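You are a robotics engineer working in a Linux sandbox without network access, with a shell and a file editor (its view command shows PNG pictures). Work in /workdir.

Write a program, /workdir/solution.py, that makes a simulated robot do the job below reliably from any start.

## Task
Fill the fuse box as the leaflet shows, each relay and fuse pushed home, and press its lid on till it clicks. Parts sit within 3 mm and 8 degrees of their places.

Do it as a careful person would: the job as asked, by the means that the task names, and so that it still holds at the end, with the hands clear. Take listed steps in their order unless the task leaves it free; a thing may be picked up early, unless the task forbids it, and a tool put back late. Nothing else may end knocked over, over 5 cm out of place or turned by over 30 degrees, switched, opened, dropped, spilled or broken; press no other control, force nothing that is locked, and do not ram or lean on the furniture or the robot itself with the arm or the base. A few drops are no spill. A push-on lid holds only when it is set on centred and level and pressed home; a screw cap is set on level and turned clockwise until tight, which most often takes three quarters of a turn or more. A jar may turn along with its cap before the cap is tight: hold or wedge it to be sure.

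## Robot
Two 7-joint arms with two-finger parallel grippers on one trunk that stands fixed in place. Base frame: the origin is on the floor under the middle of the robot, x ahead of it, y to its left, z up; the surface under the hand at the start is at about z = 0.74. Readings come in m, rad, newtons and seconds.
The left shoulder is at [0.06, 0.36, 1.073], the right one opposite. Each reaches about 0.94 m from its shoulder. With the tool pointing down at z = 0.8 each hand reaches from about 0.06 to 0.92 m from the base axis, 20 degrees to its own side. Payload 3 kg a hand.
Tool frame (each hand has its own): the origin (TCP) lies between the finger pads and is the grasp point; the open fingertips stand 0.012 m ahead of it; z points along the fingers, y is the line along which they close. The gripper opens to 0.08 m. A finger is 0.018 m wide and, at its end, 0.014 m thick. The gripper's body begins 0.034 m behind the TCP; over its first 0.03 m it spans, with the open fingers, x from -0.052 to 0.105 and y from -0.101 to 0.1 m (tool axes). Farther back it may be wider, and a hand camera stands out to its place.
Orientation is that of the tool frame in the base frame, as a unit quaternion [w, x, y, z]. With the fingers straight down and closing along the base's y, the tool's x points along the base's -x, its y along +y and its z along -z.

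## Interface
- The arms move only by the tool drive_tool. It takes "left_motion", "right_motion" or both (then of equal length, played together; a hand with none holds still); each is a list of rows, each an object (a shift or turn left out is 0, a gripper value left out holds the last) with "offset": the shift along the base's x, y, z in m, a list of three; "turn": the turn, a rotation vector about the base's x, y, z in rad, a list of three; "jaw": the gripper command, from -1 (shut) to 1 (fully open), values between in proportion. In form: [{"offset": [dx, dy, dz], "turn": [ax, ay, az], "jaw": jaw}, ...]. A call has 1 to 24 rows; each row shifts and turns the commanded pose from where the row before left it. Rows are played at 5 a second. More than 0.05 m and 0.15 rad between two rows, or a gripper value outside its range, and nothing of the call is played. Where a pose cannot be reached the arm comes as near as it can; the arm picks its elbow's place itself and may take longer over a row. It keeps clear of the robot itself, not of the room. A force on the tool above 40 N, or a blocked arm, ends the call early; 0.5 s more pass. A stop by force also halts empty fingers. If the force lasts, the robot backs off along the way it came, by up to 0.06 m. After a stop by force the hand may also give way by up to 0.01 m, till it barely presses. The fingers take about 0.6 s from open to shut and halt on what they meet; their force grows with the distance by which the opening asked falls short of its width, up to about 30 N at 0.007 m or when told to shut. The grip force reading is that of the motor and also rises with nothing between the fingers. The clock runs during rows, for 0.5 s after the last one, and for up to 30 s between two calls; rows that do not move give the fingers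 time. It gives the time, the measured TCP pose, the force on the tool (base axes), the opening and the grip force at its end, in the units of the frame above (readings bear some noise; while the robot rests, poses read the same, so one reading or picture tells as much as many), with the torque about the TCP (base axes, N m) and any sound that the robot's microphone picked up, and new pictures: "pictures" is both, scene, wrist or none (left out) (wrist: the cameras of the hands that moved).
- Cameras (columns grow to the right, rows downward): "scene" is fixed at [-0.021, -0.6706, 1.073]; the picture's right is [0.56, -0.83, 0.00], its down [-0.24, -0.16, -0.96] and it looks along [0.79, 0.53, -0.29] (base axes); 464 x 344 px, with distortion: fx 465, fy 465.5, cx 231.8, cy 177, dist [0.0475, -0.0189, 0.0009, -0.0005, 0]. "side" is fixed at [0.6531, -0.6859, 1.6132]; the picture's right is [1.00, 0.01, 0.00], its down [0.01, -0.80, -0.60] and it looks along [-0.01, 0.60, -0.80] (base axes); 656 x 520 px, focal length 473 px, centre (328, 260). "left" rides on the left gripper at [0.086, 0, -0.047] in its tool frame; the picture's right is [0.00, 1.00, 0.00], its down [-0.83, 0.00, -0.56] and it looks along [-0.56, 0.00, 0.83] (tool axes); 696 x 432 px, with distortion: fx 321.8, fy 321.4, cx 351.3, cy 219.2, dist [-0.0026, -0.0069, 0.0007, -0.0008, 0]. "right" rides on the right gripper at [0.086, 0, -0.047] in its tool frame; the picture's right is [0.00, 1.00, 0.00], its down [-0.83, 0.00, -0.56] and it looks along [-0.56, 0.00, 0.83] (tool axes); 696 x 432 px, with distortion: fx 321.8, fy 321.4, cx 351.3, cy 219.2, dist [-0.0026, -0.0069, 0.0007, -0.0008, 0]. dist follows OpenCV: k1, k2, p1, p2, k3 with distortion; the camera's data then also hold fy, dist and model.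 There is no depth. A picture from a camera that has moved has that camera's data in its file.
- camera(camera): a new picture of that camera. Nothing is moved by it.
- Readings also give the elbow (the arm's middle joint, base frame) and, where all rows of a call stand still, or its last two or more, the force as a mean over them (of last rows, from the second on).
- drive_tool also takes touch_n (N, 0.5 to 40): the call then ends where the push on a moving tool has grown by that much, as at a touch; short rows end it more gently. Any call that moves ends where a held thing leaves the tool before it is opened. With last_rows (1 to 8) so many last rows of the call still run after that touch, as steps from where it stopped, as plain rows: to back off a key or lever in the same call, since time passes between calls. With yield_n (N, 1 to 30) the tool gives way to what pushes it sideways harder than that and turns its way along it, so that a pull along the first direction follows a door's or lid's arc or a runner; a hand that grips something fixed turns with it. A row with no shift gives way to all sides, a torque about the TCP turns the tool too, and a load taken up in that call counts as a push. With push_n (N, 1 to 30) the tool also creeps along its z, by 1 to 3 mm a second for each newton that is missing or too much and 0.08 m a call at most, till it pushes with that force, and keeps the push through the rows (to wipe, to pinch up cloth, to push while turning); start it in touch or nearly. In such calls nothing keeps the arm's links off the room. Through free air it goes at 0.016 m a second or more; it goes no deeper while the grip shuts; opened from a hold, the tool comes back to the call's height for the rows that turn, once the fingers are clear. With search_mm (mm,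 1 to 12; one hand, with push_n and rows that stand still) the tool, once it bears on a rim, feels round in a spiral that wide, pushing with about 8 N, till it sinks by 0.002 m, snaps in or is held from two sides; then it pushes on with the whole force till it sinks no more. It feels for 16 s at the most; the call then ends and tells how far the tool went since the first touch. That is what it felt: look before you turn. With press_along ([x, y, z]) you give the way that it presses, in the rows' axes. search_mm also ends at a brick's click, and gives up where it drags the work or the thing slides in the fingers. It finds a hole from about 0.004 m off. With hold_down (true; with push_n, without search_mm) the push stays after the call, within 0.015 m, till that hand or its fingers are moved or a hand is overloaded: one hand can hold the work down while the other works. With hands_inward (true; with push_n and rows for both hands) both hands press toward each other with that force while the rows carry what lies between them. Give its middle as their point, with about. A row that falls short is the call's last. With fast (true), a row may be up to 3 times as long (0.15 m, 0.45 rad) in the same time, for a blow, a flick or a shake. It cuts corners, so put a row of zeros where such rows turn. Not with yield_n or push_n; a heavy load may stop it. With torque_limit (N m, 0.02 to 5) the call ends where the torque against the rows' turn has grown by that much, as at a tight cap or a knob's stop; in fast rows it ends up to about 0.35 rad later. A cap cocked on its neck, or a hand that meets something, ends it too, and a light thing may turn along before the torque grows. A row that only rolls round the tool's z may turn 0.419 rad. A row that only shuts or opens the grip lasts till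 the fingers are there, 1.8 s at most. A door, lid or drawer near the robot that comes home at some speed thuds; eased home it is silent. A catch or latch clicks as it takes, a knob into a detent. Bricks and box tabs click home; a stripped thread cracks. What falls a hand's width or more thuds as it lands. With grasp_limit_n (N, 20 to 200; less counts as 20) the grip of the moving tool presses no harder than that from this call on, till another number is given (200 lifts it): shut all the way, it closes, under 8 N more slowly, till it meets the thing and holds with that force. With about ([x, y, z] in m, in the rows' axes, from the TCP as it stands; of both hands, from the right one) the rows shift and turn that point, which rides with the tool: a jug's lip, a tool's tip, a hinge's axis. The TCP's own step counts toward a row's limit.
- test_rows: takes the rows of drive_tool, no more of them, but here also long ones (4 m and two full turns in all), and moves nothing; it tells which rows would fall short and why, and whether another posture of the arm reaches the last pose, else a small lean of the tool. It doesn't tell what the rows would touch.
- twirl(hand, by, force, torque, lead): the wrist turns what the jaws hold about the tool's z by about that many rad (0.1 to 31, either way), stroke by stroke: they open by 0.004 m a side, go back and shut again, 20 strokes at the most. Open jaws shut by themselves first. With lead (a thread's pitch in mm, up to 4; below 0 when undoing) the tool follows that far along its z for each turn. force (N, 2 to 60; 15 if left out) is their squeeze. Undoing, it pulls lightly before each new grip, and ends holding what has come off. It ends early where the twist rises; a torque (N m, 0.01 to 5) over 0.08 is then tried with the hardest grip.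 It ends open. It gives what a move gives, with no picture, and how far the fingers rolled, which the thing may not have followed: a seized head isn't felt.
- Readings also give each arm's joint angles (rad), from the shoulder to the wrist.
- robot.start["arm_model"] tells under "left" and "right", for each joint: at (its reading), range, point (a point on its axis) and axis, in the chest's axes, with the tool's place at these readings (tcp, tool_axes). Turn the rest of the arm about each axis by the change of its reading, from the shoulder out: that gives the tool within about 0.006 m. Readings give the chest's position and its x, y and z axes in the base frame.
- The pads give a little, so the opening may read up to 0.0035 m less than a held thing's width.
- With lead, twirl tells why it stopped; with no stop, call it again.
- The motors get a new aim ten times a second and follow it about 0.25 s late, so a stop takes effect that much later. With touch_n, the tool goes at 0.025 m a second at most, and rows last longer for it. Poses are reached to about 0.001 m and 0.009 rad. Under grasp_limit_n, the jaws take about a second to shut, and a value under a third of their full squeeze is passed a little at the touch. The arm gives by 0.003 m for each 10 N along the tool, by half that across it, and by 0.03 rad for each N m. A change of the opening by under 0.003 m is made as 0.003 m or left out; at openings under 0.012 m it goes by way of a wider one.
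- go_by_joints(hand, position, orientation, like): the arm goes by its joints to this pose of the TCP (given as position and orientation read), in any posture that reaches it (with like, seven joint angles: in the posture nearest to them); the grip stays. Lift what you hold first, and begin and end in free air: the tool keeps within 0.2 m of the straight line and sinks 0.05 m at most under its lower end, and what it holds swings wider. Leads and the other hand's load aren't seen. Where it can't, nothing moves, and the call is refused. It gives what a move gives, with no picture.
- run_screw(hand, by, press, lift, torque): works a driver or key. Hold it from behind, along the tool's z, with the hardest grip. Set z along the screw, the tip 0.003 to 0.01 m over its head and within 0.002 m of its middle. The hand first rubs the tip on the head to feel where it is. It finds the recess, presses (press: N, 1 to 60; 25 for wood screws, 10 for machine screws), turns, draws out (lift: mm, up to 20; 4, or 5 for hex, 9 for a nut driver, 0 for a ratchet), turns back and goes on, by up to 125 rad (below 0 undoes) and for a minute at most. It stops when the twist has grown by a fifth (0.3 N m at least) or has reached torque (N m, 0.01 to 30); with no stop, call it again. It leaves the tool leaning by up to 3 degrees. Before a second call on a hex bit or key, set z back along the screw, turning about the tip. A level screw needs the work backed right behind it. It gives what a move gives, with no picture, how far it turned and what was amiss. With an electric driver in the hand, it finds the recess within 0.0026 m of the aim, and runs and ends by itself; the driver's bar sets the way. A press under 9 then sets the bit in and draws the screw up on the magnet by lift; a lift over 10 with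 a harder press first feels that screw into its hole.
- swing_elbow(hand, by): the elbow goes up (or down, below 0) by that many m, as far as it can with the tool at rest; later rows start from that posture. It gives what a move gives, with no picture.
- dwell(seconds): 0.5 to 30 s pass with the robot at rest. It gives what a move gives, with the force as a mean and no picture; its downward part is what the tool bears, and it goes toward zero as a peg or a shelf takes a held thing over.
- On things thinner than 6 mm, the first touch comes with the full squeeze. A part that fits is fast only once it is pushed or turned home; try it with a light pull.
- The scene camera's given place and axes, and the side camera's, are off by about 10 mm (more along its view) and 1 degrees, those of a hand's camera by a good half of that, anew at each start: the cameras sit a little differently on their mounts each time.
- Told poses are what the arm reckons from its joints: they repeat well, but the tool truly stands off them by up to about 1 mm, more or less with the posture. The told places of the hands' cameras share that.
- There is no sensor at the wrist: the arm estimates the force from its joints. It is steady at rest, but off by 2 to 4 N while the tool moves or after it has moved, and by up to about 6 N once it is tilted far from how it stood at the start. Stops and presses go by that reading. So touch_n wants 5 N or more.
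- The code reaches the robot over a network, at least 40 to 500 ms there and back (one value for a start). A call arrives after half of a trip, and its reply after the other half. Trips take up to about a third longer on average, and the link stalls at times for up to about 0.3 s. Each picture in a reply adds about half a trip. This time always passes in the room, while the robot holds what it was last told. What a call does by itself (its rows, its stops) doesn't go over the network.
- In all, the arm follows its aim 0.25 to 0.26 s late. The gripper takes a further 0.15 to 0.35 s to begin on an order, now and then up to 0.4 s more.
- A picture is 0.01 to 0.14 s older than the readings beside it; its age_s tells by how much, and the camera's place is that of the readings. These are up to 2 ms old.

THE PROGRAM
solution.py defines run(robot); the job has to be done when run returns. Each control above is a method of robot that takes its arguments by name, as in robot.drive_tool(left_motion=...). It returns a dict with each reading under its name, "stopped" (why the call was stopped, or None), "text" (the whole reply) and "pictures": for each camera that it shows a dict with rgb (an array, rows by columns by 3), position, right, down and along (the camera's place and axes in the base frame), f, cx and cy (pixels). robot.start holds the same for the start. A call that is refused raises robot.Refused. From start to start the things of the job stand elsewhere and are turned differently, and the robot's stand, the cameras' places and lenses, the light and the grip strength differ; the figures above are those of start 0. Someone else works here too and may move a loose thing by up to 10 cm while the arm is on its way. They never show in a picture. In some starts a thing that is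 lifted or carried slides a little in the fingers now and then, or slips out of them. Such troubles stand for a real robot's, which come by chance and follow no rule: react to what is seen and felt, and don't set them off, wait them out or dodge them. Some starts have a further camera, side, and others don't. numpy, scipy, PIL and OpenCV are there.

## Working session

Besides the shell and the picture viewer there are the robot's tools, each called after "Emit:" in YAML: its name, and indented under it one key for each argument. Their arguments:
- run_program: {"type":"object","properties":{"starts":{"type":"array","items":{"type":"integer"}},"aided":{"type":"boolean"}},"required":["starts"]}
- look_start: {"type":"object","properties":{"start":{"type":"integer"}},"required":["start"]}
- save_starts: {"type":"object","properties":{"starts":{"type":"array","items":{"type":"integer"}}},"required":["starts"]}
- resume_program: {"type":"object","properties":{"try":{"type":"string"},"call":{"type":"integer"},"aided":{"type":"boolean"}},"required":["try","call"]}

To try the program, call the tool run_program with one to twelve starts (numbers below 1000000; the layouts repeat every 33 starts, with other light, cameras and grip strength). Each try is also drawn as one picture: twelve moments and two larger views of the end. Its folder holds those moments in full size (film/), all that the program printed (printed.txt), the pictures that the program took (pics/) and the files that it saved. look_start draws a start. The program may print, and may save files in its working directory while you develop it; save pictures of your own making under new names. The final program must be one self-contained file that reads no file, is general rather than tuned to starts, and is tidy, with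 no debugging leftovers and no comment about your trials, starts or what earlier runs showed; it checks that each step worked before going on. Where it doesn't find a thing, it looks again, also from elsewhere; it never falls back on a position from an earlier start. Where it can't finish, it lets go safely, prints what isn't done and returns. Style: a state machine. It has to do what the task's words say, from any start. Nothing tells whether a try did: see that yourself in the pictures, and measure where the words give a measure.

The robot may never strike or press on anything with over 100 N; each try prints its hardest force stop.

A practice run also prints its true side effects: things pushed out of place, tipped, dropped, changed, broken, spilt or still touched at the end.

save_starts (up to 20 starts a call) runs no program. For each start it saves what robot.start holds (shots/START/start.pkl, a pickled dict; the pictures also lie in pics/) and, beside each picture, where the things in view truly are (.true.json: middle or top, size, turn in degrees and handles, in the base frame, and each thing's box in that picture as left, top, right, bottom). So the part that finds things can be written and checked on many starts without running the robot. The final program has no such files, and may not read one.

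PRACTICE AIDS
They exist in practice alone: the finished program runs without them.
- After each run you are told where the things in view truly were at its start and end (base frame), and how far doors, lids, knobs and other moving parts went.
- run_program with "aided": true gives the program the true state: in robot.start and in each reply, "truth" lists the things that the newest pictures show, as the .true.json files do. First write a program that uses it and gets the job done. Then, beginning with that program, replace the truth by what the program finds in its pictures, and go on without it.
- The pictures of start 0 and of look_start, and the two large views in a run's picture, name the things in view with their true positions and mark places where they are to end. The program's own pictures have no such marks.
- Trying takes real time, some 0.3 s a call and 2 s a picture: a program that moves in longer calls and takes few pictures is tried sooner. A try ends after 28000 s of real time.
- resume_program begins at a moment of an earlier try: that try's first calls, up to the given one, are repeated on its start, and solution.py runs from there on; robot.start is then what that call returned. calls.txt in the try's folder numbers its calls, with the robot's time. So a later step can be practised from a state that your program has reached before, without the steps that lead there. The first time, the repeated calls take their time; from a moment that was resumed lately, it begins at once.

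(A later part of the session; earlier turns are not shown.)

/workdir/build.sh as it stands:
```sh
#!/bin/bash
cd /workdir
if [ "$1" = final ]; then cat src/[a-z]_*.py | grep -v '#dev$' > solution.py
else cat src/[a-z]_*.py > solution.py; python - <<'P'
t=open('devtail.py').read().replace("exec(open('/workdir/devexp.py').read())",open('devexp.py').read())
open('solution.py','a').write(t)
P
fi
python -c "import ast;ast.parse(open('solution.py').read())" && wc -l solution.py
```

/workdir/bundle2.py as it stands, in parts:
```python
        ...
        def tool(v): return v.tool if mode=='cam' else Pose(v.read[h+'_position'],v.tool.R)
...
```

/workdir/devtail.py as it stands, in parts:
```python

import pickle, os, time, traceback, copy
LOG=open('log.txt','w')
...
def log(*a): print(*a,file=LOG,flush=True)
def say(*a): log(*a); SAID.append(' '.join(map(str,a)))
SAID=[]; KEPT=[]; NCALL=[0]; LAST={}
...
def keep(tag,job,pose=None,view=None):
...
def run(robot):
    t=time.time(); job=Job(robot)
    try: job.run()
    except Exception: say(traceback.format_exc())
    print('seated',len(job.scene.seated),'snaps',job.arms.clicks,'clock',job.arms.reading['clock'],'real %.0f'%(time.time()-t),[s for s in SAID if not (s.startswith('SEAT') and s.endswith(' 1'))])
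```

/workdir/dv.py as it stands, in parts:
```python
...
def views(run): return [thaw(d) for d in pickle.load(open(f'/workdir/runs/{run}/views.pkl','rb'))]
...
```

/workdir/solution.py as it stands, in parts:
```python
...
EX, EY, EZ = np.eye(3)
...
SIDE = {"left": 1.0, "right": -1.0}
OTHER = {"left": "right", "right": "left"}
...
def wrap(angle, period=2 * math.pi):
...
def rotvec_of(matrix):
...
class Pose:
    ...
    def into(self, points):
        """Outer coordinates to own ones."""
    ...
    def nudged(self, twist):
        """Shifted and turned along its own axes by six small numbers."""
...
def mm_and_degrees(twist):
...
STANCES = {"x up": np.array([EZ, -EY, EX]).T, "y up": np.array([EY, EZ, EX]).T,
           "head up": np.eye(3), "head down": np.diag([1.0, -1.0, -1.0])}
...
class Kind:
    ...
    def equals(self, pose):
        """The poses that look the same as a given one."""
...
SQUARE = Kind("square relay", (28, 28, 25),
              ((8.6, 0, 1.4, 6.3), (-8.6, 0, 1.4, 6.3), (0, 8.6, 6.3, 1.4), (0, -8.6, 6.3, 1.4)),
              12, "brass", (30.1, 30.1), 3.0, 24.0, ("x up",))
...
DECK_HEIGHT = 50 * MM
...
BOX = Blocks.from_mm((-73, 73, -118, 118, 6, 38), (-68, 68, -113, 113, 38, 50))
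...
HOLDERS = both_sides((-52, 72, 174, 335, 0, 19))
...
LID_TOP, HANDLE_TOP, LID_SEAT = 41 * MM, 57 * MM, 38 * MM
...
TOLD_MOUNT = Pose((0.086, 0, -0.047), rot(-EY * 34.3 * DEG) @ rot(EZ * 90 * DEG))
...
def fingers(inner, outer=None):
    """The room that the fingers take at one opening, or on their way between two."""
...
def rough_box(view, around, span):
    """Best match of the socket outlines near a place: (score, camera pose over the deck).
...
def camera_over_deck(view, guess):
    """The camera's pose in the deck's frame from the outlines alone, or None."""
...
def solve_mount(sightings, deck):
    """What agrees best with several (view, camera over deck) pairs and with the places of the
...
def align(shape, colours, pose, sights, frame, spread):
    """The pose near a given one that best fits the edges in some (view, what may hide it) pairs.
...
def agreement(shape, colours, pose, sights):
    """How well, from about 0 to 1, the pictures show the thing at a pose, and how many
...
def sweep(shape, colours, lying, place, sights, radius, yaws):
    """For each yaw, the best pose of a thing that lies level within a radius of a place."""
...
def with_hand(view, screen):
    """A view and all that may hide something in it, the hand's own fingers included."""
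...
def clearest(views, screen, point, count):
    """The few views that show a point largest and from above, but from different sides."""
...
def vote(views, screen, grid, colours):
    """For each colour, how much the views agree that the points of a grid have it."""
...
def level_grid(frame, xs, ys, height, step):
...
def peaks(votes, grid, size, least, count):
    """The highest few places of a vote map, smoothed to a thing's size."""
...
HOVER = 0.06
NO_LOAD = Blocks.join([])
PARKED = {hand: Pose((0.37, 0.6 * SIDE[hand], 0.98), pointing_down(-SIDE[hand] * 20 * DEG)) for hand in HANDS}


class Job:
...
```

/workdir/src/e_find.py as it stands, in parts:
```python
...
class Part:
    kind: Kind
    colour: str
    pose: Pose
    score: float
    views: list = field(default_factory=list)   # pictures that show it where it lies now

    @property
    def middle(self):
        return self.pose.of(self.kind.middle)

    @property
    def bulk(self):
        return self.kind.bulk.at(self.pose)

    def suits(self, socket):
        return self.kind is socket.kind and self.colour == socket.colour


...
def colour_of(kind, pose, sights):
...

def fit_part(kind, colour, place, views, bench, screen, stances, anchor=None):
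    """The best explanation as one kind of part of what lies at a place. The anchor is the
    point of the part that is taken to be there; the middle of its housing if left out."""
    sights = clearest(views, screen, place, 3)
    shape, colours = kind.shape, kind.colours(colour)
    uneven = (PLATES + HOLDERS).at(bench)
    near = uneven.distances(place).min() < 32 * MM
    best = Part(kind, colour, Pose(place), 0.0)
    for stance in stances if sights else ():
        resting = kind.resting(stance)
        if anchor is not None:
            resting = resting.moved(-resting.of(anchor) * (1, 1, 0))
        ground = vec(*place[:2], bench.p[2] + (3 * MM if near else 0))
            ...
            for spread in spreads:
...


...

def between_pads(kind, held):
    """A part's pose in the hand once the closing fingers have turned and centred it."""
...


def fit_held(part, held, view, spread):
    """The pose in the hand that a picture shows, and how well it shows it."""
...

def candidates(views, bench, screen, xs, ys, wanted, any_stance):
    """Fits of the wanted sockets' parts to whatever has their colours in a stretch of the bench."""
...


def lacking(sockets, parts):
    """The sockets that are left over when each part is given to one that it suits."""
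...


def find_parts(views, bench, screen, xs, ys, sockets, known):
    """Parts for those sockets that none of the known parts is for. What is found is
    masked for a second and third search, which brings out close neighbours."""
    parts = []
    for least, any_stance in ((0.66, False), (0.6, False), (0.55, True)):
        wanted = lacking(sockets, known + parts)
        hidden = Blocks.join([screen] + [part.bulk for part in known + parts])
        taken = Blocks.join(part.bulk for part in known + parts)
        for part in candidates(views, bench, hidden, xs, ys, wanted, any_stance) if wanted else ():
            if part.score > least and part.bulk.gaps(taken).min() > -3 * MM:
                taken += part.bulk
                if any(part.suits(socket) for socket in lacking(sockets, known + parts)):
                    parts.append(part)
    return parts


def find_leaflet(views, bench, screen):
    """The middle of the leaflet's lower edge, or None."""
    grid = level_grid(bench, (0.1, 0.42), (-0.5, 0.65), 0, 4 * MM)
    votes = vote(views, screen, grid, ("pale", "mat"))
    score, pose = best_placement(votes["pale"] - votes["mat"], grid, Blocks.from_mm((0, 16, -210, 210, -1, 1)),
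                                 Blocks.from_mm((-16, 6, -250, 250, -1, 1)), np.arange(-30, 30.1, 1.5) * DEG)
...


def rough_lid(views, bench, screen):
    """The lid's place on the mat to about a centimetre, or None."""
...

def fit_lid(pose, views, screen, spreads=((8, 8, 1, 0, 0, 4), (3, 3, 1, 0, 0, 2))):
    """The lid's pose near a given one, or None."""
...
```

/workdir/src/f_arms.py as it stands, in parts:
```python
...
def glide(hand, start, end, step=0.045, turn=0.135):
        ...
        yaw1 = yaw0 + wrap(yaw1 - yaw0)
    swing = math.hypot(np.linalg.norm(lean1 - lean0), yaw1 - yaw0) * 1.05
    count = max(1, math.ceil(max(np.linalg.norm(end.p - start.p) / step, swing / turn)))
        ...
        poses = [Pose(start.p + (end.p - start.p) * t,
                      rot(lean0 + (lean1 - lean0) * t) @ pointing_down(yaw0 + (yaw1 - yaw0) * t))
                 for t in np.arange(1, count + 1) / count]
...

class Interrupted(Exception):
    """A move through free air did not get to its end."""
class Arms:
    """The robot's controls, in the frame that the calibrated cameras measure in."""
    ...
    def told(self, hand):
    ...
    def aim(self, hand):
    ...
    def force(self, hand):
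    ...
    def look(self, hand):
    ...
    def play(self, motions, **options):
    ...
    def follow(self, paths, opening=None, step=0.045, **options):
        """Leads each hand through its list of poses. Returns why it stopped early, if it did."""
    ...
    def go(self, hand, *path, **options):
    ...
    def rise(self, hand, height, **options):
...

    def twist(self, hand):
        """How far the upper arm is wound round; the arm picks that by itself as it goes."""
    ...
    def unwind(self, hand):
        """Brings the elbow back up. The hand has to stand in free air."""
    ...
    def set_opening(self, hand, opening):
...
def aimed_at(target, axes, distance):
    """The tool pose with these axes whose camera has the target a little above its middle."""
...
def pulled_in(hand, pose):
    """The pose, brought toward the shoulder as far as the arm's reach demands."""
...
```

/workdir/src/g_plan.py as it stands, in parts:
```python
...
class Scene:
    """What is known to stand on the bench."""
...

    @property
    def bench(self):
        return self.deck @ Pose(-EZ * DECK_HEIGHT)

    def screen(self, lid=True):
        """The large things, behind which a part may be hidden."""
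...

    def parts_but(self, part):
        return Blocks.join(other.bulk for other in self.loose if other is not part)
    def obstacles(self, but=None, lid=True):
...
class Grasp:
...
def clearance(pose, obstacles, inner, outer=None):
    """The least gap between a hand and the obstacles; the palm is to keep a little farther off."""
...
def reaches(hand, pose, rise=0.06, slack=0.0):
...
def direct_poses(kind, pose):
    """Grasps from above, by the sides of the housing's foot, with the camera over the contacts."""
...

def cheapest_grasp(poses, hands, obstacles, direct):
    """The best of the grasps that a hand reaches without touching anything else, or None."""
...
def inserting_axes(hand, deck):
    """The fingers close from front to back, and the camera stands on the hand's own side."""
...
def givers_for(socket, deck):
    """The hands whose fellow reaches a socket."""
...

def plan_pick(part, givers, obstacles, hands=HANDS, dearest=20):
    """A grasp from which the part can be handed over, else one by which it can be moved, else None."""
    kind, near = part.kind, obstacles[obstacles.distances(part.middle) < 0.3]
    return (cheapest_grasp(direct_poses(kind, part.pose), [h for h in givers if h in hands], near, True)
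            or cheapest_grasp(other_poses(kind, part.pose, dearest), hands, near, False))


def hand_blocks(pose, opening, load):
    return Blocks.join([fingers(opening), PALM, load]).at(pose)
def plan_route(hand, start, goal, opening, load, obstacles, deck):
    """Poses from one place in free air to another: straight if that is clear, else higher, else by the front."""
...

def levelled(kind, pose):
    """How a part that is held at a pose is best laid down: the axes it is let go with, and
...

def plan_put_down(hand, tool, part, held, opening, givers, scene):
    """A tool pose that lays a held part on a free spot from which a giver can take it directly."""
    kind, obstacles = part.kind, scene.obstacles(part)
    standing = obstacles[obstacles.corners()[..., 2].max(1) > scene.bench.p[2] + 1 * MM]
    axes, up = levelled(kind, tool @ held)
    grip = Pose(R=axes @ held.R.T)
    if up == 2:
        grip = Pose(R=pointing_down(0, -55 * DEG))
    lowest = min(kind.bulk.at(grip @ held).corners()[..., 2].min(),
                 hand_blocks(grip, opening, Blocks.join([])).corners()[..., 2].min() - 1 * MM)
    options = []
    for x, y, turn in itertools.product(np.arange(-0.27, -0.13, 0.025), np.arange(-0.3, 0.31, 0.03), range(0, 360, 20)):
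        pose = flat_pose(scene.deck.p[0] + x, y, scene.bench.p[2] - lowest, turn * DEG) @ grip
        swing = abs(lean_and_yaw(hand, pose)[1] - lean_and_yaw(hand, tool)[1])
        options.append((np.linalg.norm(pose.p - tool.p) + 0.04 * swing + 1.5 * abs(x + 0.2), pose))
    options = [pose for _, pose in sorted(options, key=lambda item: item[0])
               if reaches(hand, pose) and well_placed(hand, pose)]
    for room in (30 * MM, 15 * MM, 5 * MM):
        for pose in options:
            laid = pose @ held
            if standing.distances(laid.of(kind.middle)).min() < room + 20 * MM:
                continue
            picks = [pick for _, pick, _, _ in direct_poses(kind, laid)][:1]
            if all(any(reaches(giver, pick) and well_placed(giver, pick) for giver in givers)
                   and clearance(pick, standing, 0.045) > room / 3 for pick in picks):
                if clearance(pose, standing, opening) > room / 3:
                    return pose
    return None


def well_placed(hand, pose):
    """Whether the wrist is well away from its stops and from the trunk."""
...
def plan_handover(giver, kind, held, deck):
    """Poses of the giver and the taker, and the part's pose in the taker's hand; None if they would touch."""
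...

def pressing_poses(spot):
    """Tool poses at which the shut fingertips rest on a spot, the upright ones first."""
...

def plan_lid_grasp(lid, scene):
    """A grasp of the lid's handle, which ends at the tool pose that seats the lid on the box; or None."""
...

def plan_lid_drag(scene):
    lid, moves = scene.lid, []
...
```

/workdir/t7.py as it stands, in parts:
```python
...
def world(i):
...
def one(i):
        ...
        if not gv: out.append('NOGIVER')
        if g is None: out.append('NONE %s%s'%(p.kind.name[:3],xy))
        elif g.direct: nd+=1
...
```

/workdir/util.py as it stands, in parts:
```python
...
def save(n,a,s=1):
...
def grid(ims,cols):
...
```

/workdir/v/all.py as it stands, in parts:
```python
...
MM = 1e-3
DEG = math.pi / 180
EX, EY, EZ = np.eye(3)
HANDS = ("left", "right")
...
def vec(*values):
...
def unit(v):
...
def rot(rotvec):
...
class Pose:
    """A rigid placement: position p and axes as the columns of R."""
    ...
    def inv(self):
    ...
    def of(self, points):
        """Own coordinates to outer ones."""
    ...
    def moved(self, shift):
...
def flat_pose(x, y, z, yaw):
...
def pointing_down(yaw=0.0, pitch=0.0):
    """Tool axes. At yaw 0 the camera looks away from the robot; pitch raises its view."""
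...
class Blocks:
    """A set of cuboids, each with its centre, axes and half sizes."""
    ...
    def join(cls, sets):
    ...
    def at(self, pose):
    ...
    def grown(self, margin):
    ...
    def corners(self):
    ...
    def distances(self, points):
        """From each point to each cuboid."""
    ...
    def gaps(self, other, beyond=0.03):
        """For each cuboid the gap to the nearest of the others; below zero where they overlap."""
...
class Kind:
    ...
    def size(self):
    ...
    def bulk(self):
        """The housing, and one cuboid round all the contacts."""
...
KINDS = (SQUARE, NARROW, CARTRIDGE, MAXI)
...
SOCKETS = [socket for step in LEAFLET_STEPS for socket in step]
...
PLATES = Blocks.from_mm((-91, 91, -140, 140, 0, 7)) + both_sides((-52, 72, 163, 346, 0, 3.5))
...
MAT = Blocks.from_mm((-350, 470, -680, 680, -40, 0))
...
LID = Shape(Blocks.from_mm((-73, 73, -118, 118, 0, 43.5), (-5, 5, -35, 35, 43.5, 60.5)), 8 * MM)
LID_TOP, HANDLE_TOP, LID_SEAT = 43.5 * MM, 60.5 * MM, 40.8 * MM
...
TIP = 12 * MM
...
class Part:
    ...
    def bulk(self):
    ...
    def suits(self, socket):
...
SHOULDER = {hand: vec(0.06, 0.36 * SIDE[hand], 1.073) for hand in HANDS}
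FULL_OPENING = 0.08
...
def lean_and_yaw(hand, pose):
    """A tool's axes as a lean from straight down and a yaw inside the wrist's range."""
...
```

```bash
cd /workdir && export OMP_NUM_THREADS=1 OPENBLAS_NUM_THREADS=1 && cat > ed.py <<'E'
def sub(f,*pairs):
    s=open(f).read()
    for a,b in pairs:
        assert s.count(a)==1,(f,a,s.count(a)); s=s.replace(a,b)
    open(f,'w').write(s)
def swap(f,start,end,new):
    s=open(f).read(); assert s.count(start)==1,(start,s.count(start)); i=s.index(start); j=s.index(end,i+len(start)) if end else len(s)
    open(f,'w').write(s[:i]+new+s[j:])
E
python - <<'E'
from ed import *
swap('src/g_plan.py','def pressing_poses','def plan_lid_grasp','''def presses(spot, hands, obstacles):
    """Ways to rest the shut fingertips, or one tip of the open hand, on a spot; the plainest first."""
    choices = itertools.product((0, 1, -1), range(-54, 37, 9), (0, 10, -10, 20, -20), range(0, 360, 10))
    for cost, finger, pitch, roll, yaw in sorted((3 * abs(c[0]) + abs(c[1]) / 12 + abs(c[2]) / 5, *c) for c in choices):
        axes, opening = pointing_down(yaw * DEG, pitch * DEG) @ rot(EX * roll * DEG), FULL_OPENING * abs(finger)
        aside = finger * (opening / 2 + 7 * MM) - np.sign(roll) * (7 if finger else 14) * MM
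        pose = Pose(spot - axes @ vec(9 * MM * np.sign(pitch), aside, TIP), axes)
        able = [hand for hand in hands if reaches(hand, pose, slack=0.005)]
        if able and clearance(pose, obstacles, opening) > 1.5 * MM:
            yield from (Grasp(hand, pose, 0, opening, False, 20 + cost) for hand in able)


def plan_drag(blocks, moves, obstacles, eased, hands):
    """How a fingertip, pressed on a thing, draws it to where it can be grasped; or None.
    The moves are (spot, shift, turn), the best first; eased tells whether a motion is of use."""
    standing, ways = obstacles[obstacles.halves.max(1) < MAT.halves.max()], {}
    now = min(blocks.gaps(standing).min(), 2 * MM)
    for rub, (spot, shift, turn) in itertools.product((1 * MM, 5 * MM), moves):
        steps = [flat_pose(*spot + shift * t, turn * t) @ Pose(-spot) for t in np.linspace(1, 0, 8, endpoint=False)]
        if any(blocks.at(step).gaps(standing).min() < now - rub for step in steps) or not eased(steps[0]):
            continue
        if tuple(spot) not in ways:
            ways[tuple(spot)] = list(itertools.islice(presses(spot, hands, obstacles), 150))
        for way in ways[tuple(spot)]:
            flat = way.opening == 0 and way.pose.R[2, 2] < -0.98
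            if (flat or not turn) and all(reaches(way.hand, step @ way.pose, slack=0.005) and
                                          clearance(step @ way.pose, obstacles, way.opening) > 1.5 * MM for step in steps):
                return replace(way, end=steps[0] @ way.pose)
    return None


def plan_part_drag(part, obstacles, floor, hands):
    kind, near = part.kind, obstacles[obstacles.distances(part.middle) < 0.5]
    roomy = near.grown(vec(3, 3, 0) * MM)
    up = np.abs(part.pose.R[2]).argmax()
    spot = part.middle + part.pose.R[:, up] * np.sign(part.pose.R[2, up]) * kind.size[up] / 2
    moves = [(spot, rot(EZ * heading * DEG)[0] * far, turn * DEG) for far, turn, heading in itertools.product(
        (0.02, 0.04, 0.065, 0.095, 0.13, 0.18), (0, 40, -40), range(0, 360, 15)) if heading % 30 == 0 or not turn]

    def eased(motion):
        return plan_pick(replace(part, pose=laid_on(floor, kind, motion @ part.pose)), HANDS, roomy, dearest=5)

    def way_home(move):
        return min(np.linalg.norm(spot + move[1] - SHOULDER[hand]) for hand in HANDS)

    onward = sorted((move for move in moves if not move[2] and np.linalg.norm(move[1]) < 0.1), key=way_home)
    return (plan_drag(part.bulk, moves, near, eased, hands)
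            or plan_drag(part.bulk, onward, near, lambda motion: True, hands))


''')
swap('src/g_plan.py','def levelled','def plan_put_down','''def laid_on(floor, kind, pose):
    """The pose in which a part comes to rest on a level surface, on the face that is nearest to lying flat."""
    up = np.abs(pose.R[2]).argmax()
    axis = np.cross(pose.R[:, up] * np.sign(pose.R[2, up]), EZ)
    axes = rot(unit(axis) * math.asin(min(np.linalg.norm(axis), 1))) @ pose.R
    level = Pose(pose.of(kind.middle) - axes @ kind.middle, axes)
    return level.moved(EZ * (floor - kind.bulk.at(level).corners()[..., 2].min()))


''')
sub('src/g_plan.py',("""    axes, up = levelled(kind, tool @ held)
    grip = Pose(R=axes @ held.R.T)
    if up == 2:
""","""    axes = laid_on(0, kind, tool @ held).R
    grip = Pose(R=axes @ held.R.T)
    if abs(axes[2, 2]) > 0.5:
"""))
E
cat > t17.py <<'E'
from t7 import *
def plan(S,p,gv):
    O=S.obstacles(p)
    return plan_pick(p,gv,O,dearest=DEAR) or plan_part_drag(p,O,S.bench.p[2],HANDS) or plan_pick(p,gv,O)
def work(S,p,gv,out):
    for k in range(4):
        g=plan(S,p,gv)
        xy=tuple(((p.middle-S.deck.p)[:2]/MM).round().astype(int).tolist())
        if g is None: return None
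        if not g.end: return g
        m=g.end@g.pose.inv()
        out.append('drag %s%s %s c%.0f o%.0f'%(p.kind.name[:3],xy,((m.of(p.middle)-p.middle)[:2]/MM).round().astype(int).tolist(),g.cost-20,g.opening/MM))
        p.pose=laid_on(S.bench.p[2],p.kind,m@p.pose)
def one(i):
    S=world(i); t0=time.time(); out=[]; nd=0
    awk=[]
    for p in S.loose:
        full=Blocks.join(so.kind.bulk.at(S.deck@so.place) for so in SOCKETS if KINDS.index(so.kind)<=KINDS.index(p.kind))
        if not plan_pick(p,HANDS,S.obstacles(p)+full,dearest=DEAR): awk.append(p)
    out.append('awk%d'%len(awk))
    while awk:
        c=[(plan(S,p,HANDS),p) for p in awk]; g,p=min(c,key=lambda o:o[0].cost if o[0] else 1e9)
        awk.remove(p); g=work(S,p,HANDS,out)
        if g: S.loose.remove(p)
        else: out.append('STUCK %s%s'%(p.kind.name[:3],((p.middle-S.deck.p)[:2]/MM).round()))
    for so in SOCKETS:
        gv=givers_for(so,S.deck)
        ps=[p for p in S.loose if p.suits(so)]
        if ps:
            p=ps[0]; g=work(S,p,gv,out); S.loose.remove(p)
            if g is None: out.append('NONE %s%s'%(p.kind.name[:3],((p.middle-S.deck.p)[:2]/MM).round()))
        S.seated[so]=Part(so.kind,so.colour,S.deck@so.place,1)
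    g=plan_lid_grasp(S.lid,S) or plan_lid_drag(S)
    out.append('LID '+('NONE' if not g else 'w%.0f p%.0f'%(g.width/MM,math.asin(g.pose.R[2,0])/DEG) if g.width else 'drag %s'%((g.end.p-g.pose.p)[:2]/MM).round()))
    print(i,'%.0fs'%(time.time()-t0),'; '.join(out),flush=True)
DEAR=int(sys.argv[1])
from multiprocessing import Pool
Pool(2).map(one,[int(a) for a in sys.argv[2:]] or range(33),1)
E
python - <<'E'
from dv import *
for pitch,roll in((20,0),(0,20)):
    ax=pointing_down(0,pitch*DEG)@rot(EX*roll*DEG); print(ax[2])
E
time python t17.py 8
```

```text
[-0.342  0.    -0.94 ]
[ 0.    -0.342 -0.94 ]
1 7s awk1; drag car(-29, -151) [-65, 0] c0 o0; LID drag [-68. -33.]
2 1s awk0; LID w70 p-8
3 2s awk0; LID w10 p-8
0 13s awk3; drag max(-17, -156) [130, 0] c0 o0; LID drag [-42. -28.]
5 9s awk2; drag car(-31, -148) [-82, -47] c0 o0; LID w10 p0
6 17s awk4; drag car(57, -150) [40, 0] c0 o0; LID w10 p24
7 6s awk0; LID w10 p4
8 5s awk1; drag max(170, -164) [-14, -14] c2 o0; LID drag [-15. -26.]
4 49s awk3; drag car(-6, -154) [-39, 2] c0 o0; drag max(116, -74) [0, 95] c0 o0; drag max(148, -90) [-25, 92] c0 o0; LID drag [ 24. -18.]
9 10s awk2; drag nar(-70, 291) [-10, -17] c0 o0; drag max(133, -431) [-17, -10] c4 o0; LID drag [-73. -15.]
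10 14s awk2; drag max(136, 35) [0, 180] c5 o80; LID NONE
12 10s awk1; drag car(27, -345) [1, -20] c1 o0; LID w10 p0
13 4s awk1; drag max(-71, -154) [-19, -5] c0 o0; LID w10 p-4
14 19s awk3; drag car(-71, -178) [-14, -14] c0 o0; drag car(256, -145) [-65, 0] c4 o80; LID w70 p-8
11 57s awk1; STUCK car[ 248. -151.]; NONE car[ 248. -151.]; LID w70 p-8
15 15s awk1; drag max(83, -160) [10, -17] c0 o0; LID w10 p12
16 8s awk1; drag car(-12, -150) [-95, 0] c0 o0; LID w10 p-24
18 5s awk1; drag car(125, -18) [0, -20] c1 o0; LID drag [-18. -24.]
19 2s awk0; LID w10 p-8
20 4s awk1; drag max(172, -185) [20, 0] c0 o0; LID w10 p8
21 5s awk1; drag car(-81, -158) [0, -20] c0 o0; LID drag [-75.  -4.]
22 8s awk1; drag car(104, -86) [0, -40] c1 o0; LID drag [-75.  -5.]
23 1s awk0; LID w10 p-8
24 2s awk0; LID drag [-26. -15.]
17 36s awk2; drag car(174, -142) [-28, -28] c5 o0; drag max(144, 65) [-10, 17] c6 o80; drag max(134, 83) [-19, 5] c3 o80; drag max(114, 88) [-5, -19] c0 o0; LID w70 p-12
26 2s awk1; LID w70 p-16
27 1s awk0; LID w10 p20
28 1s awk0; LID w70 p-24
29 4s awk1; drag max(232, -149) [-5, -19] c2 o0; LID w10 p0
30 1s awk0; LID w10 p12
25 15s awk2; drag car(128, -11) [-17, -10] c0 o0; LID w10 p8
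31 6s awk2; drag max(93, -328) [10, -17] c0 o0; LID w10 p0
32 6s awk2; drag car(-7, -359) [17, -10] c0 o0; drag max(280, -146) [-28, -28] c12 o80; LID w70 p0
real	2m53.463s
user	5m42.168s
sys	0m0.087s
```

```bash
cd /workdir && export OMP_NUM_THREADS=1 OPENBLAS_NUM_THREADS=1 && python - <<'E'
from ed import *
sub('src/g_plan.py',("7 * MM) - np.sign(roll)","7 * MM) + np.sign(roll)"))
E
cat > t20.py <<'E'
from t7 import *
def plot(S,name):
    im=np.full((700,900,3),255,np.uint8)
    f=lambda p:np.stack([450-p[...,1]*700,700-(p[...,0]-.2)*700],-1)
    O=S.obstacles()
    for c in O.corners(): cv2.polylines(im,[cv2.convexHull(f(c).astype(np.int32))],True,(0,0,0),1)
    for h in HANDS: cv2.circle(im,tuple(f(SHOULDER[h]).astype(int)),int(.78*700),(255,0,0),1)
    return im
save('a',grid([plot(world(i),i) for i in (10,11)],2),.75)
S=world(11); p=min(S.loose,key=lambda p:np.linalg.norm((p.middle-S.deck.p)[:2]/MM-(248,-151)))
W=list(presses(p.middle+EZ*.006,HANDS,S.obstacles(p))); print(len(W),[(round(w.cost),w.opening,round(lean_and_yaw(w.hand,w.pose)[1]/DEG),round(clearance(w.pose,S.obstacles(p),w.opening)/MM,1)) for w in W[:30]])
S=world(10); S.loose=[]
for hd in range(0,360,15):
    way = rot(EZ * hd * DEG)[0]; inset = np.min((LID.blocks.halves[0, :2] - 22 * MM) / np.maximum(np.abs(way[:2]), 1e-6)); spot=S.lid.of(way * inset + EZ * LID_TOP); w=S.lid.R@way
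    if w[0]<0: print(hd,w[:2],[(bool(plan_lid_grasp(S.lid.moved(w*f),S)),round(LID.blocks.at(S.lid.moved(w*f)).gaps(S.screen(False)+PLATES.at(S.bench)).min()/MM)) for f in (.04,.06,.08,.1,.13)])
E
python t20.py
```

```text
0 []
30 [-0.126 -0.992] [(False, 30), (False, 30), (False, 30), (False, 16), (False, -13)]
45 [-0.379 -0.925] [(False, 30), (False, 30), (False, 30), (False, 23), (False, -5)]
60 [-0.606 -0.796] [(False, 30), (False, 27), (False, 15), (True, 3), (True, -2)]
75 [-0.791 -0.612] [(False, 30), (False, 16), (True, 0), (True, -15), (True, -18)]
90 [-0.922 -0.386] [(False, 27), (False, 8), (True, -10), (True, -18), (True, -18)]
105 [-0.991 -0.135] [(False, 24), (True, 4), (True, -16), (True, -18), (True, -18)]
120 [-0.992  0.126] [(False, 24), (True, 4), (True, -16), (True, -18), (True, -18)]
135 [-0.925  0.379] [(False, 27), (False, 8), (True, -10), (True, -18), (True, -18)]
150 [-0.796  0.606] [(False, 30), (False, 16), (True, 0), (True, -16), (True, -18)]
165 [-0.612  0.791] [(False, 30), (False, 26), (False, 11), (False, -3), (True, -16)]
180 [-0.386  0.922] [(False, 30), (False, 18), (False, 0), (False, -3), (False, -20)]
195 [-0.135  0.991] [(False, 30), (False, 13), (False, -3), (False, -3), (False, -16)]
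```

View /workdir/v/a.png

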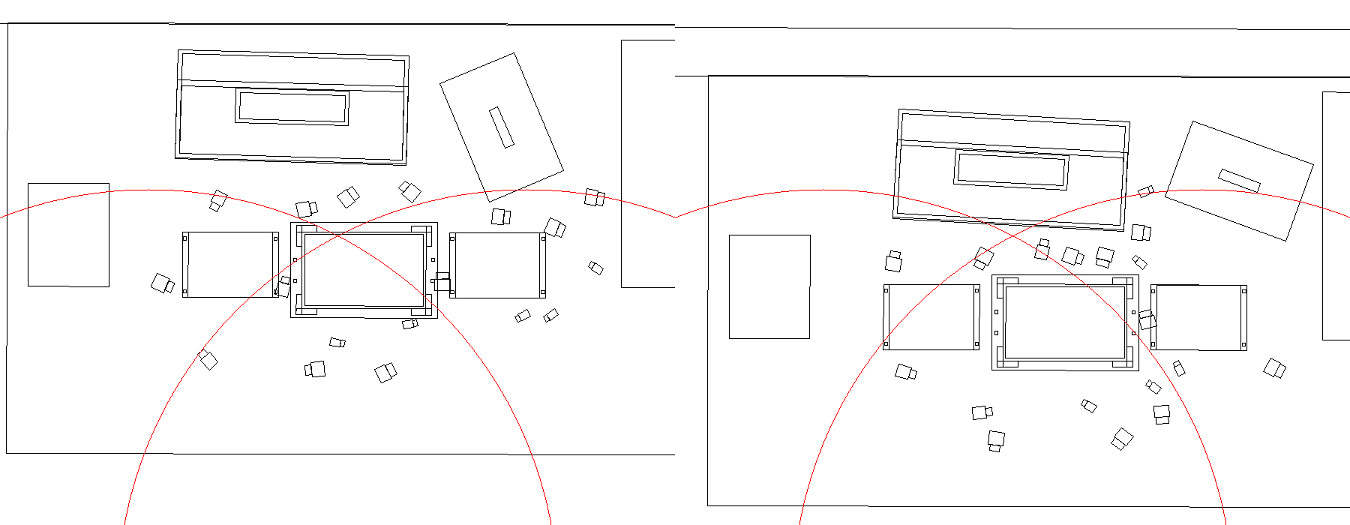

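```bash
cd /workdir && export OMP_NUM_THREADS=1 OPENBLAS_NUM_THREADS=1 && python - <<'E'
from ed import *
swap('src/g_plan.py','def plan_lid_drag',None,'''def plan_lid_drag(scene, eased):
    """A drag of the lid, from near its edge and straight away from its middle, to a pose that eased accepts."""
    lid, moves = scene.lid, []
    for far, heading in itertools.product(np.arange(0.03, 0.17, 0.01), range(0, 360, 15)):
        way = rot(EZ * heading * DEG)[:, 0]
        inset = np.min((LID.blocks.halves[0, :2] - 22 * MM) / np.maximum(np.abs(way[:2]), 1e-6))
        moves.append((lid.of(way * inset + EZ * LID_TOP), lid.R @ way * far, 0))
    return plan_drag(LID.blocks.at(lid), moves, scene.obstacles(lid=False), lambda motion: eased(motion @ lid), HANDS)
''')
swap('src/g_plan.py','def plan_put_down','def well_placed','''def plan_put_down(hand, tool, part, held, opening, givers, scene):
    """A tool pose that lays a held part on a free spot from which a giver can take it directly.
    A part that is held upright is leant over, so that it tips onto its side."""
    kind, obstacles = part.kind, scene.obstacles(part)
    standing = obstacles[obstacles.corners()[..., 2].max(1) > scene.floor + 1 * MM]
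    axes = laid_on(0, kind, tool @ held).R
    grip = Pose(R=pointing_down(0, -55 * DEG) if abs(axes[2, 2]) > 0.5 else axes @ held.R.T)
    lowest = min(kind.bulk.at(grip @ held).corners()[..., 2].min(),
                 hand_blocks(grip, opening, NO_LOAD).corners()[..., 2].min() - 1 * MM)
    options, yaw = [], lean_and_yaw(hand, tool)[1]
    for x, y, turn in itertools.product(np.arange(-0.27, -0.13, 0.025), np.arange(-0.3, 0.31, 0.03), range(0, 360, 20)):
        pose = flat_pose(scene.deck.p[0] + x, y, scene.floor - lowest, turn * DEG) @ grip
        if reaches(hand, pose):
            cost = np.linalg.norm(pose.p - tool.p) + 0.04 * abs(lean_and_yaw(hand, pose)[1] - yaw) + 1.5 * abs(x + 0.2)
            options.append((cost + (not well_placed(hand, pose)), pose))
    options = [pose for _, pose in sorted(options, key=lambda item: item[0])]
    for room, pose in itertools.product((30 * MM, 15 * MM, 5 * MM), options):
        laid = laid_on(scene.floor, kind, pose @ held)
        if standing.distances(laid.of(kind.middle)).min() < room + 20 * MM:
            continue
        picks = [pick for _, pick, _, _ in direct_poses(kind, laid)][:1]
        if (all(any(reaches(giver, pick) and well_placed(giver, pick) for giver in givers)
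                and clearance(pick, standing, 0.045) > room / 3 for pick in picks)
                and clearance(pose, standing, opening) > room / 3):
            return pose
    return max(options, key=lambda pose: clearance(pose, standing, opening))


''')
sub('src/g_plan.py',
 ("""    def screen(self, lid=True):""","""    @property
    def floor(self):
        return self.deck.p[2] - DECK_HEIGHT

    def screen(self, lid=True):"""),
 ("""    def parts_but(self, part):""","""    def in_time_seated(self, kind):
        \"\"\"What will stand on the deck by the end of the leaflet's step for a kind of part.\"\"\"
        return Blocks.join(socket.kind.bulk.at(self.deck @ socket.place) for socket in SOCKETS
                           if KINDS.index(socket.kind) <= KINDS.index(kind))

    def parts_but(self, part):"""),
 ("def hand_blocks(pose","NO_LOAD = Blocks.join([])\n\n\ndef hand_blocks(pose"),
 ("def plan_pick(part, givers, obstacles, hands=HANDS, dearest=20):","def plan_pick(part, givers, obstacles, dearest):"),
 ("[h for h in givers if h in hands], near, True)","givers, near, True)"),
 ("dearest), hands, near, False))","dearest), HANDS, near, False))"),
 ("def presses(spot, hands, obstacles):","def presses(spot, obstacles):"),
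 ("able = [hand for hand in hands if reaches(hand, pose, slack=0.005)]","able = [hand for hand in HANDS if reaches(hand, pose, slack=0.005)]"),
 ("def plan_drag(blocks, moves, obstacles, eased, hands):","def plan_drag(blocks, moves, obstacles, eased):"),
 ("presses(spot, hands, obstacles), 150","presses(spot, obstacles), 150"),
 ("def plan_part_drag(part, obstacles, floor, hands):","def plan_part_drag(part, obstacles, floor):"),
 ("""    return (plan_drag(part.bulk, moves, near, eased, hands)
            or plan_drag(part.bulk, onward, near, lambda motion: True, hands))""","""    return plan_drag(part.bulk, moves, near, eased) or plan_drag(part.bulk, onward, near, lambda motion: True)"""),
 ("eased(motion @ lid), HANDS)","eased(motion @ lid))"),
 ("rot(EZ * heading * DEG)[0] * far","rot(EZ * heading * DEG)[:, 0] * far"),
 ("def cheapest_grasp(poses, hands, obstacles, direct):","def cheapest_grasp(poses, hands, obstacles, direct):"))

# arms
sub('src/f_arms.py',
 ("""    swing = math.hypot(""","""    lean0, lean1 = rot(-EZ * yaw0) @ lean0, rot(-EZ * yaw1) @ lean1
    swing = math.hypot("""),
 ("rot(lean0 + (lean1 - lean0) * t) @ pointing_down(yaw0 + (yaw1 - yaw0) * t))","rot(EZ * (yaw0 + (yaw1 - yaw0) * t)) @ rot(lean0 + (lean1 - lean0) * t) @ pointing_down())"),
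 ("""    def twist(self, hand):""",'''    def settle(self, hand, goal, point=EZ * TIP):
        """Goes to a pose, and makes up for the arm's error till a point in the hand is where it belongs."""
        self.go(hand, goal)
        for _ in range(3):
            miss = goal.of(point) - self.pose(hand).of(point)
            if np.linalg.norm(miss * (1, 1, 0.4)) < 0.6 * MM:
                break
            self.go(hand, self.aim(hand).moved(miss))

    def feel(self, hand, shift, force):
        """Moves slowly by a shift, unless the tool meets something. Tells whether it did."""
        return bool(self.follow({hand: [self.aim(hand).moved(shift)]}, step=3 * MM, touch_n=force))

    def feel_in(self, hand):
        """Feels round with the held part for the socket under it and pushes it in. Tells whether it snapped."""
        clicks = self.clicks
        self.play({hand: [{}] * 5}, push_n=26, search_mm=5, press_along=[0, 0, -1])
        log('   ', self.reading['stopped'], self.reading['text'][self.reading['text'].find('search'):][:300])  #dev
        self.ordered[hand] = self.told(hand)
        return self.clicks > clicks

    def push_down(self, hand, travel):
        """Pushes on step by step till there is a click, or a firm resistance. Tells whether it clicked."""
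        clicks, idle = self.clicks, self.force(hand)[2]
        for _ in range(math.ceil(travel / (2.5 * MM))):
            stopped = self.follow({hand: [self.aim(hand).moved(-EZ * 2.5 * MM)]}, step=1.3 * MM)
            if stopped or self.clicks > clicks or self.force(hand)[2] > max(32, idle + 4):
                break
        self.follow({hand: [self.pose(hand)]})
        return self.clicks > clicks

    def twist(self, hand):'''))
sub('src/f_arms.py',("clicks, idle = self.clicks, self.force(hand)[2]","clicks = self.clicks"),("> max(32, idle + 4)","> 32"))

# finder
sub('src/e_find.py',
 ("""    views: list = field(default_factory=list)   # pictures that show it where it lies now
""","""    views: list = field(default_factory=list)   # pictures that show it where it lies now
    awkward: bool = False                       # whether it has to be moved before the box fills up
    just_found: bool = False
"""))
swap('src/e_find.py','def fit_part','def between_pads','''def fit_part(kind, colour, place, views, bench, screen, stances, anchor=None, level=0.0):
    """The best explanation as one kind of part of what lies at a place, on something that is about
    level above the mat. The anchor is the point of the part that is taken to be there; the middle
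    of its housing if left out."""
    sights = clearest(views, screen, place, 3)
    shape, colours = kind.shape, kind.colours(colour)
    uneven = (PLATES + HOLDERS).at(bench)
    tilted = level > 0 or uneven.distances(place).min() < 32 * MM
    spreads = [(2, 2, 2.5, 8, 8, 8), (1.5, 1.5, 1.5, 5, 5, 5)] if tilted else [(2, 2, 0.7, 0, 0, 8)]
    spreads = [(3, 3, 5, 14, 14, 10)] * (level > 0) + spreads
    best = Part(kind, colour, Pose(place), 0.0)
    for stance in stances if sights else ():
        resting = kind.resting(stance)
        if anchor is not None:
            resting = resting.moved(-resting.of(anchor) * (1, 1, 0))
        ground = vec(*place[:2], bench.p[2] + (level or 3 * MM * tilted))
        for _, pose in sweep(shape, colours, resting, ground, sights, 9 * MM, np.arange(0, 360, 15) * DEG)[:3]:
            for spread in spreads:
                pose = align(shape, colours, pose, sights, Pose(pose.of(kind.middle)), mm_and_degrees(spread))
            score = agreement(shape, colours, pose, sights)[0] - (0 if stance in kind.stances else 0.05)
            solid = kind.bulk[:1] if level else kind.bulk
            sunk = -solid.at(pose).gaps(uneven + (MAT + BOX).at(bench)).min()
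            score -= 0.05 * max(sunk / MM - 3, 0)
            if not tilted:
                pose = pose.moved(EZ * (bench.p[2] + resting.p[2] - pose.p[2]))
            if score > best.score:
                best = Part(kind, colour_of(kind, pose, sights), pose, score, [view for view, _ in sights])
    return best


def find_again(part, view, bench, screen):
    """A better fit of a part with the help of a close view, or None if it is not there any more."""
    kind, sights = part.kind, [with_hand(view, screen)]
    colours = kind.colours(part.colour)
    pose = align(kind.shape, colours, part.pose, sights, Pose(part.middle), mm_and_degrees((1.5, 1.5, 1, 3, 3, 5)))
    unmoved = (agreement(kind.shape, colours, pose, sights)[0] > 0.55
               and np.linalg.norm(pose.of(kind.middle) - part.middle) < 3 * MM)
    level = part.bulk.corners()[..., 2].min() - bench.p[2]
    seen = fit_part(kind, part.colour, part.middle, [view] + part.views * int(unmoved), bench, screen, STANCES,
                    level=level if level > 10 * MM else 0.0)
    return seen if seen.score > 0.55 and seen.colour == part.colour else None


''')
swap('src/e_find.py','def candidates','def lacking','''def candidates(views, bench, screen, xs, ys, wanted, any_stance, level):
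    """Fits of the wanted sockets' parts to whatever has their colours in a stretch of the bench."""
    found = []
    for kind in KINDS:
        colours = sorted({"dull" if kind is SQUARE else s.colour for s in wanted if s.kind is kind})
        if not colours:
            continue
        height = kind.size.min() / 2 + 3 * MM
        grid = level_grid(bench, xs, ys, level + height, 2.5 * MM)
        votes = vote(views, screen, grid, colours + ["brass"] * (kind is SQUARE))
        if level:
            borne = np.array([screen.distances(row - EZ * height).min(1) < 8 * MM for row in grid])
            votes = {colour: values * borne for colour, values in votes.items()}
        seeds = [(colour, place, None) for colour in colours
                 for place in peaks(votes[colour], grid, kind.size.max() * 0.8, 0.3, 3 if level else 7)]
        if kind is SQUARE:
            seeds += [("dull", place, -EZ * 6 * MM)
                      for place in peaks(votes["brass"], grid, 16 * MM, 0.12, 4 if level else 12)]
        stances = STANCES if any_stance else kind.stances
        found += [fit_part(kind, colour, place, views, bench, screen, stances, anchor, level)
                  for colour, place, anchor in seeds]
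    return found


''')
swap('src/e_find.py','def find_parts','def find_leaflet','''def find_parts(views, bench, screen, xs, ys, sockets, known):
    """Parts for those sockets that none of the known parts is for. What is found is masked for
    the next search, which brings out close neighbours. The last one also looks on top of things."""
    parts = []
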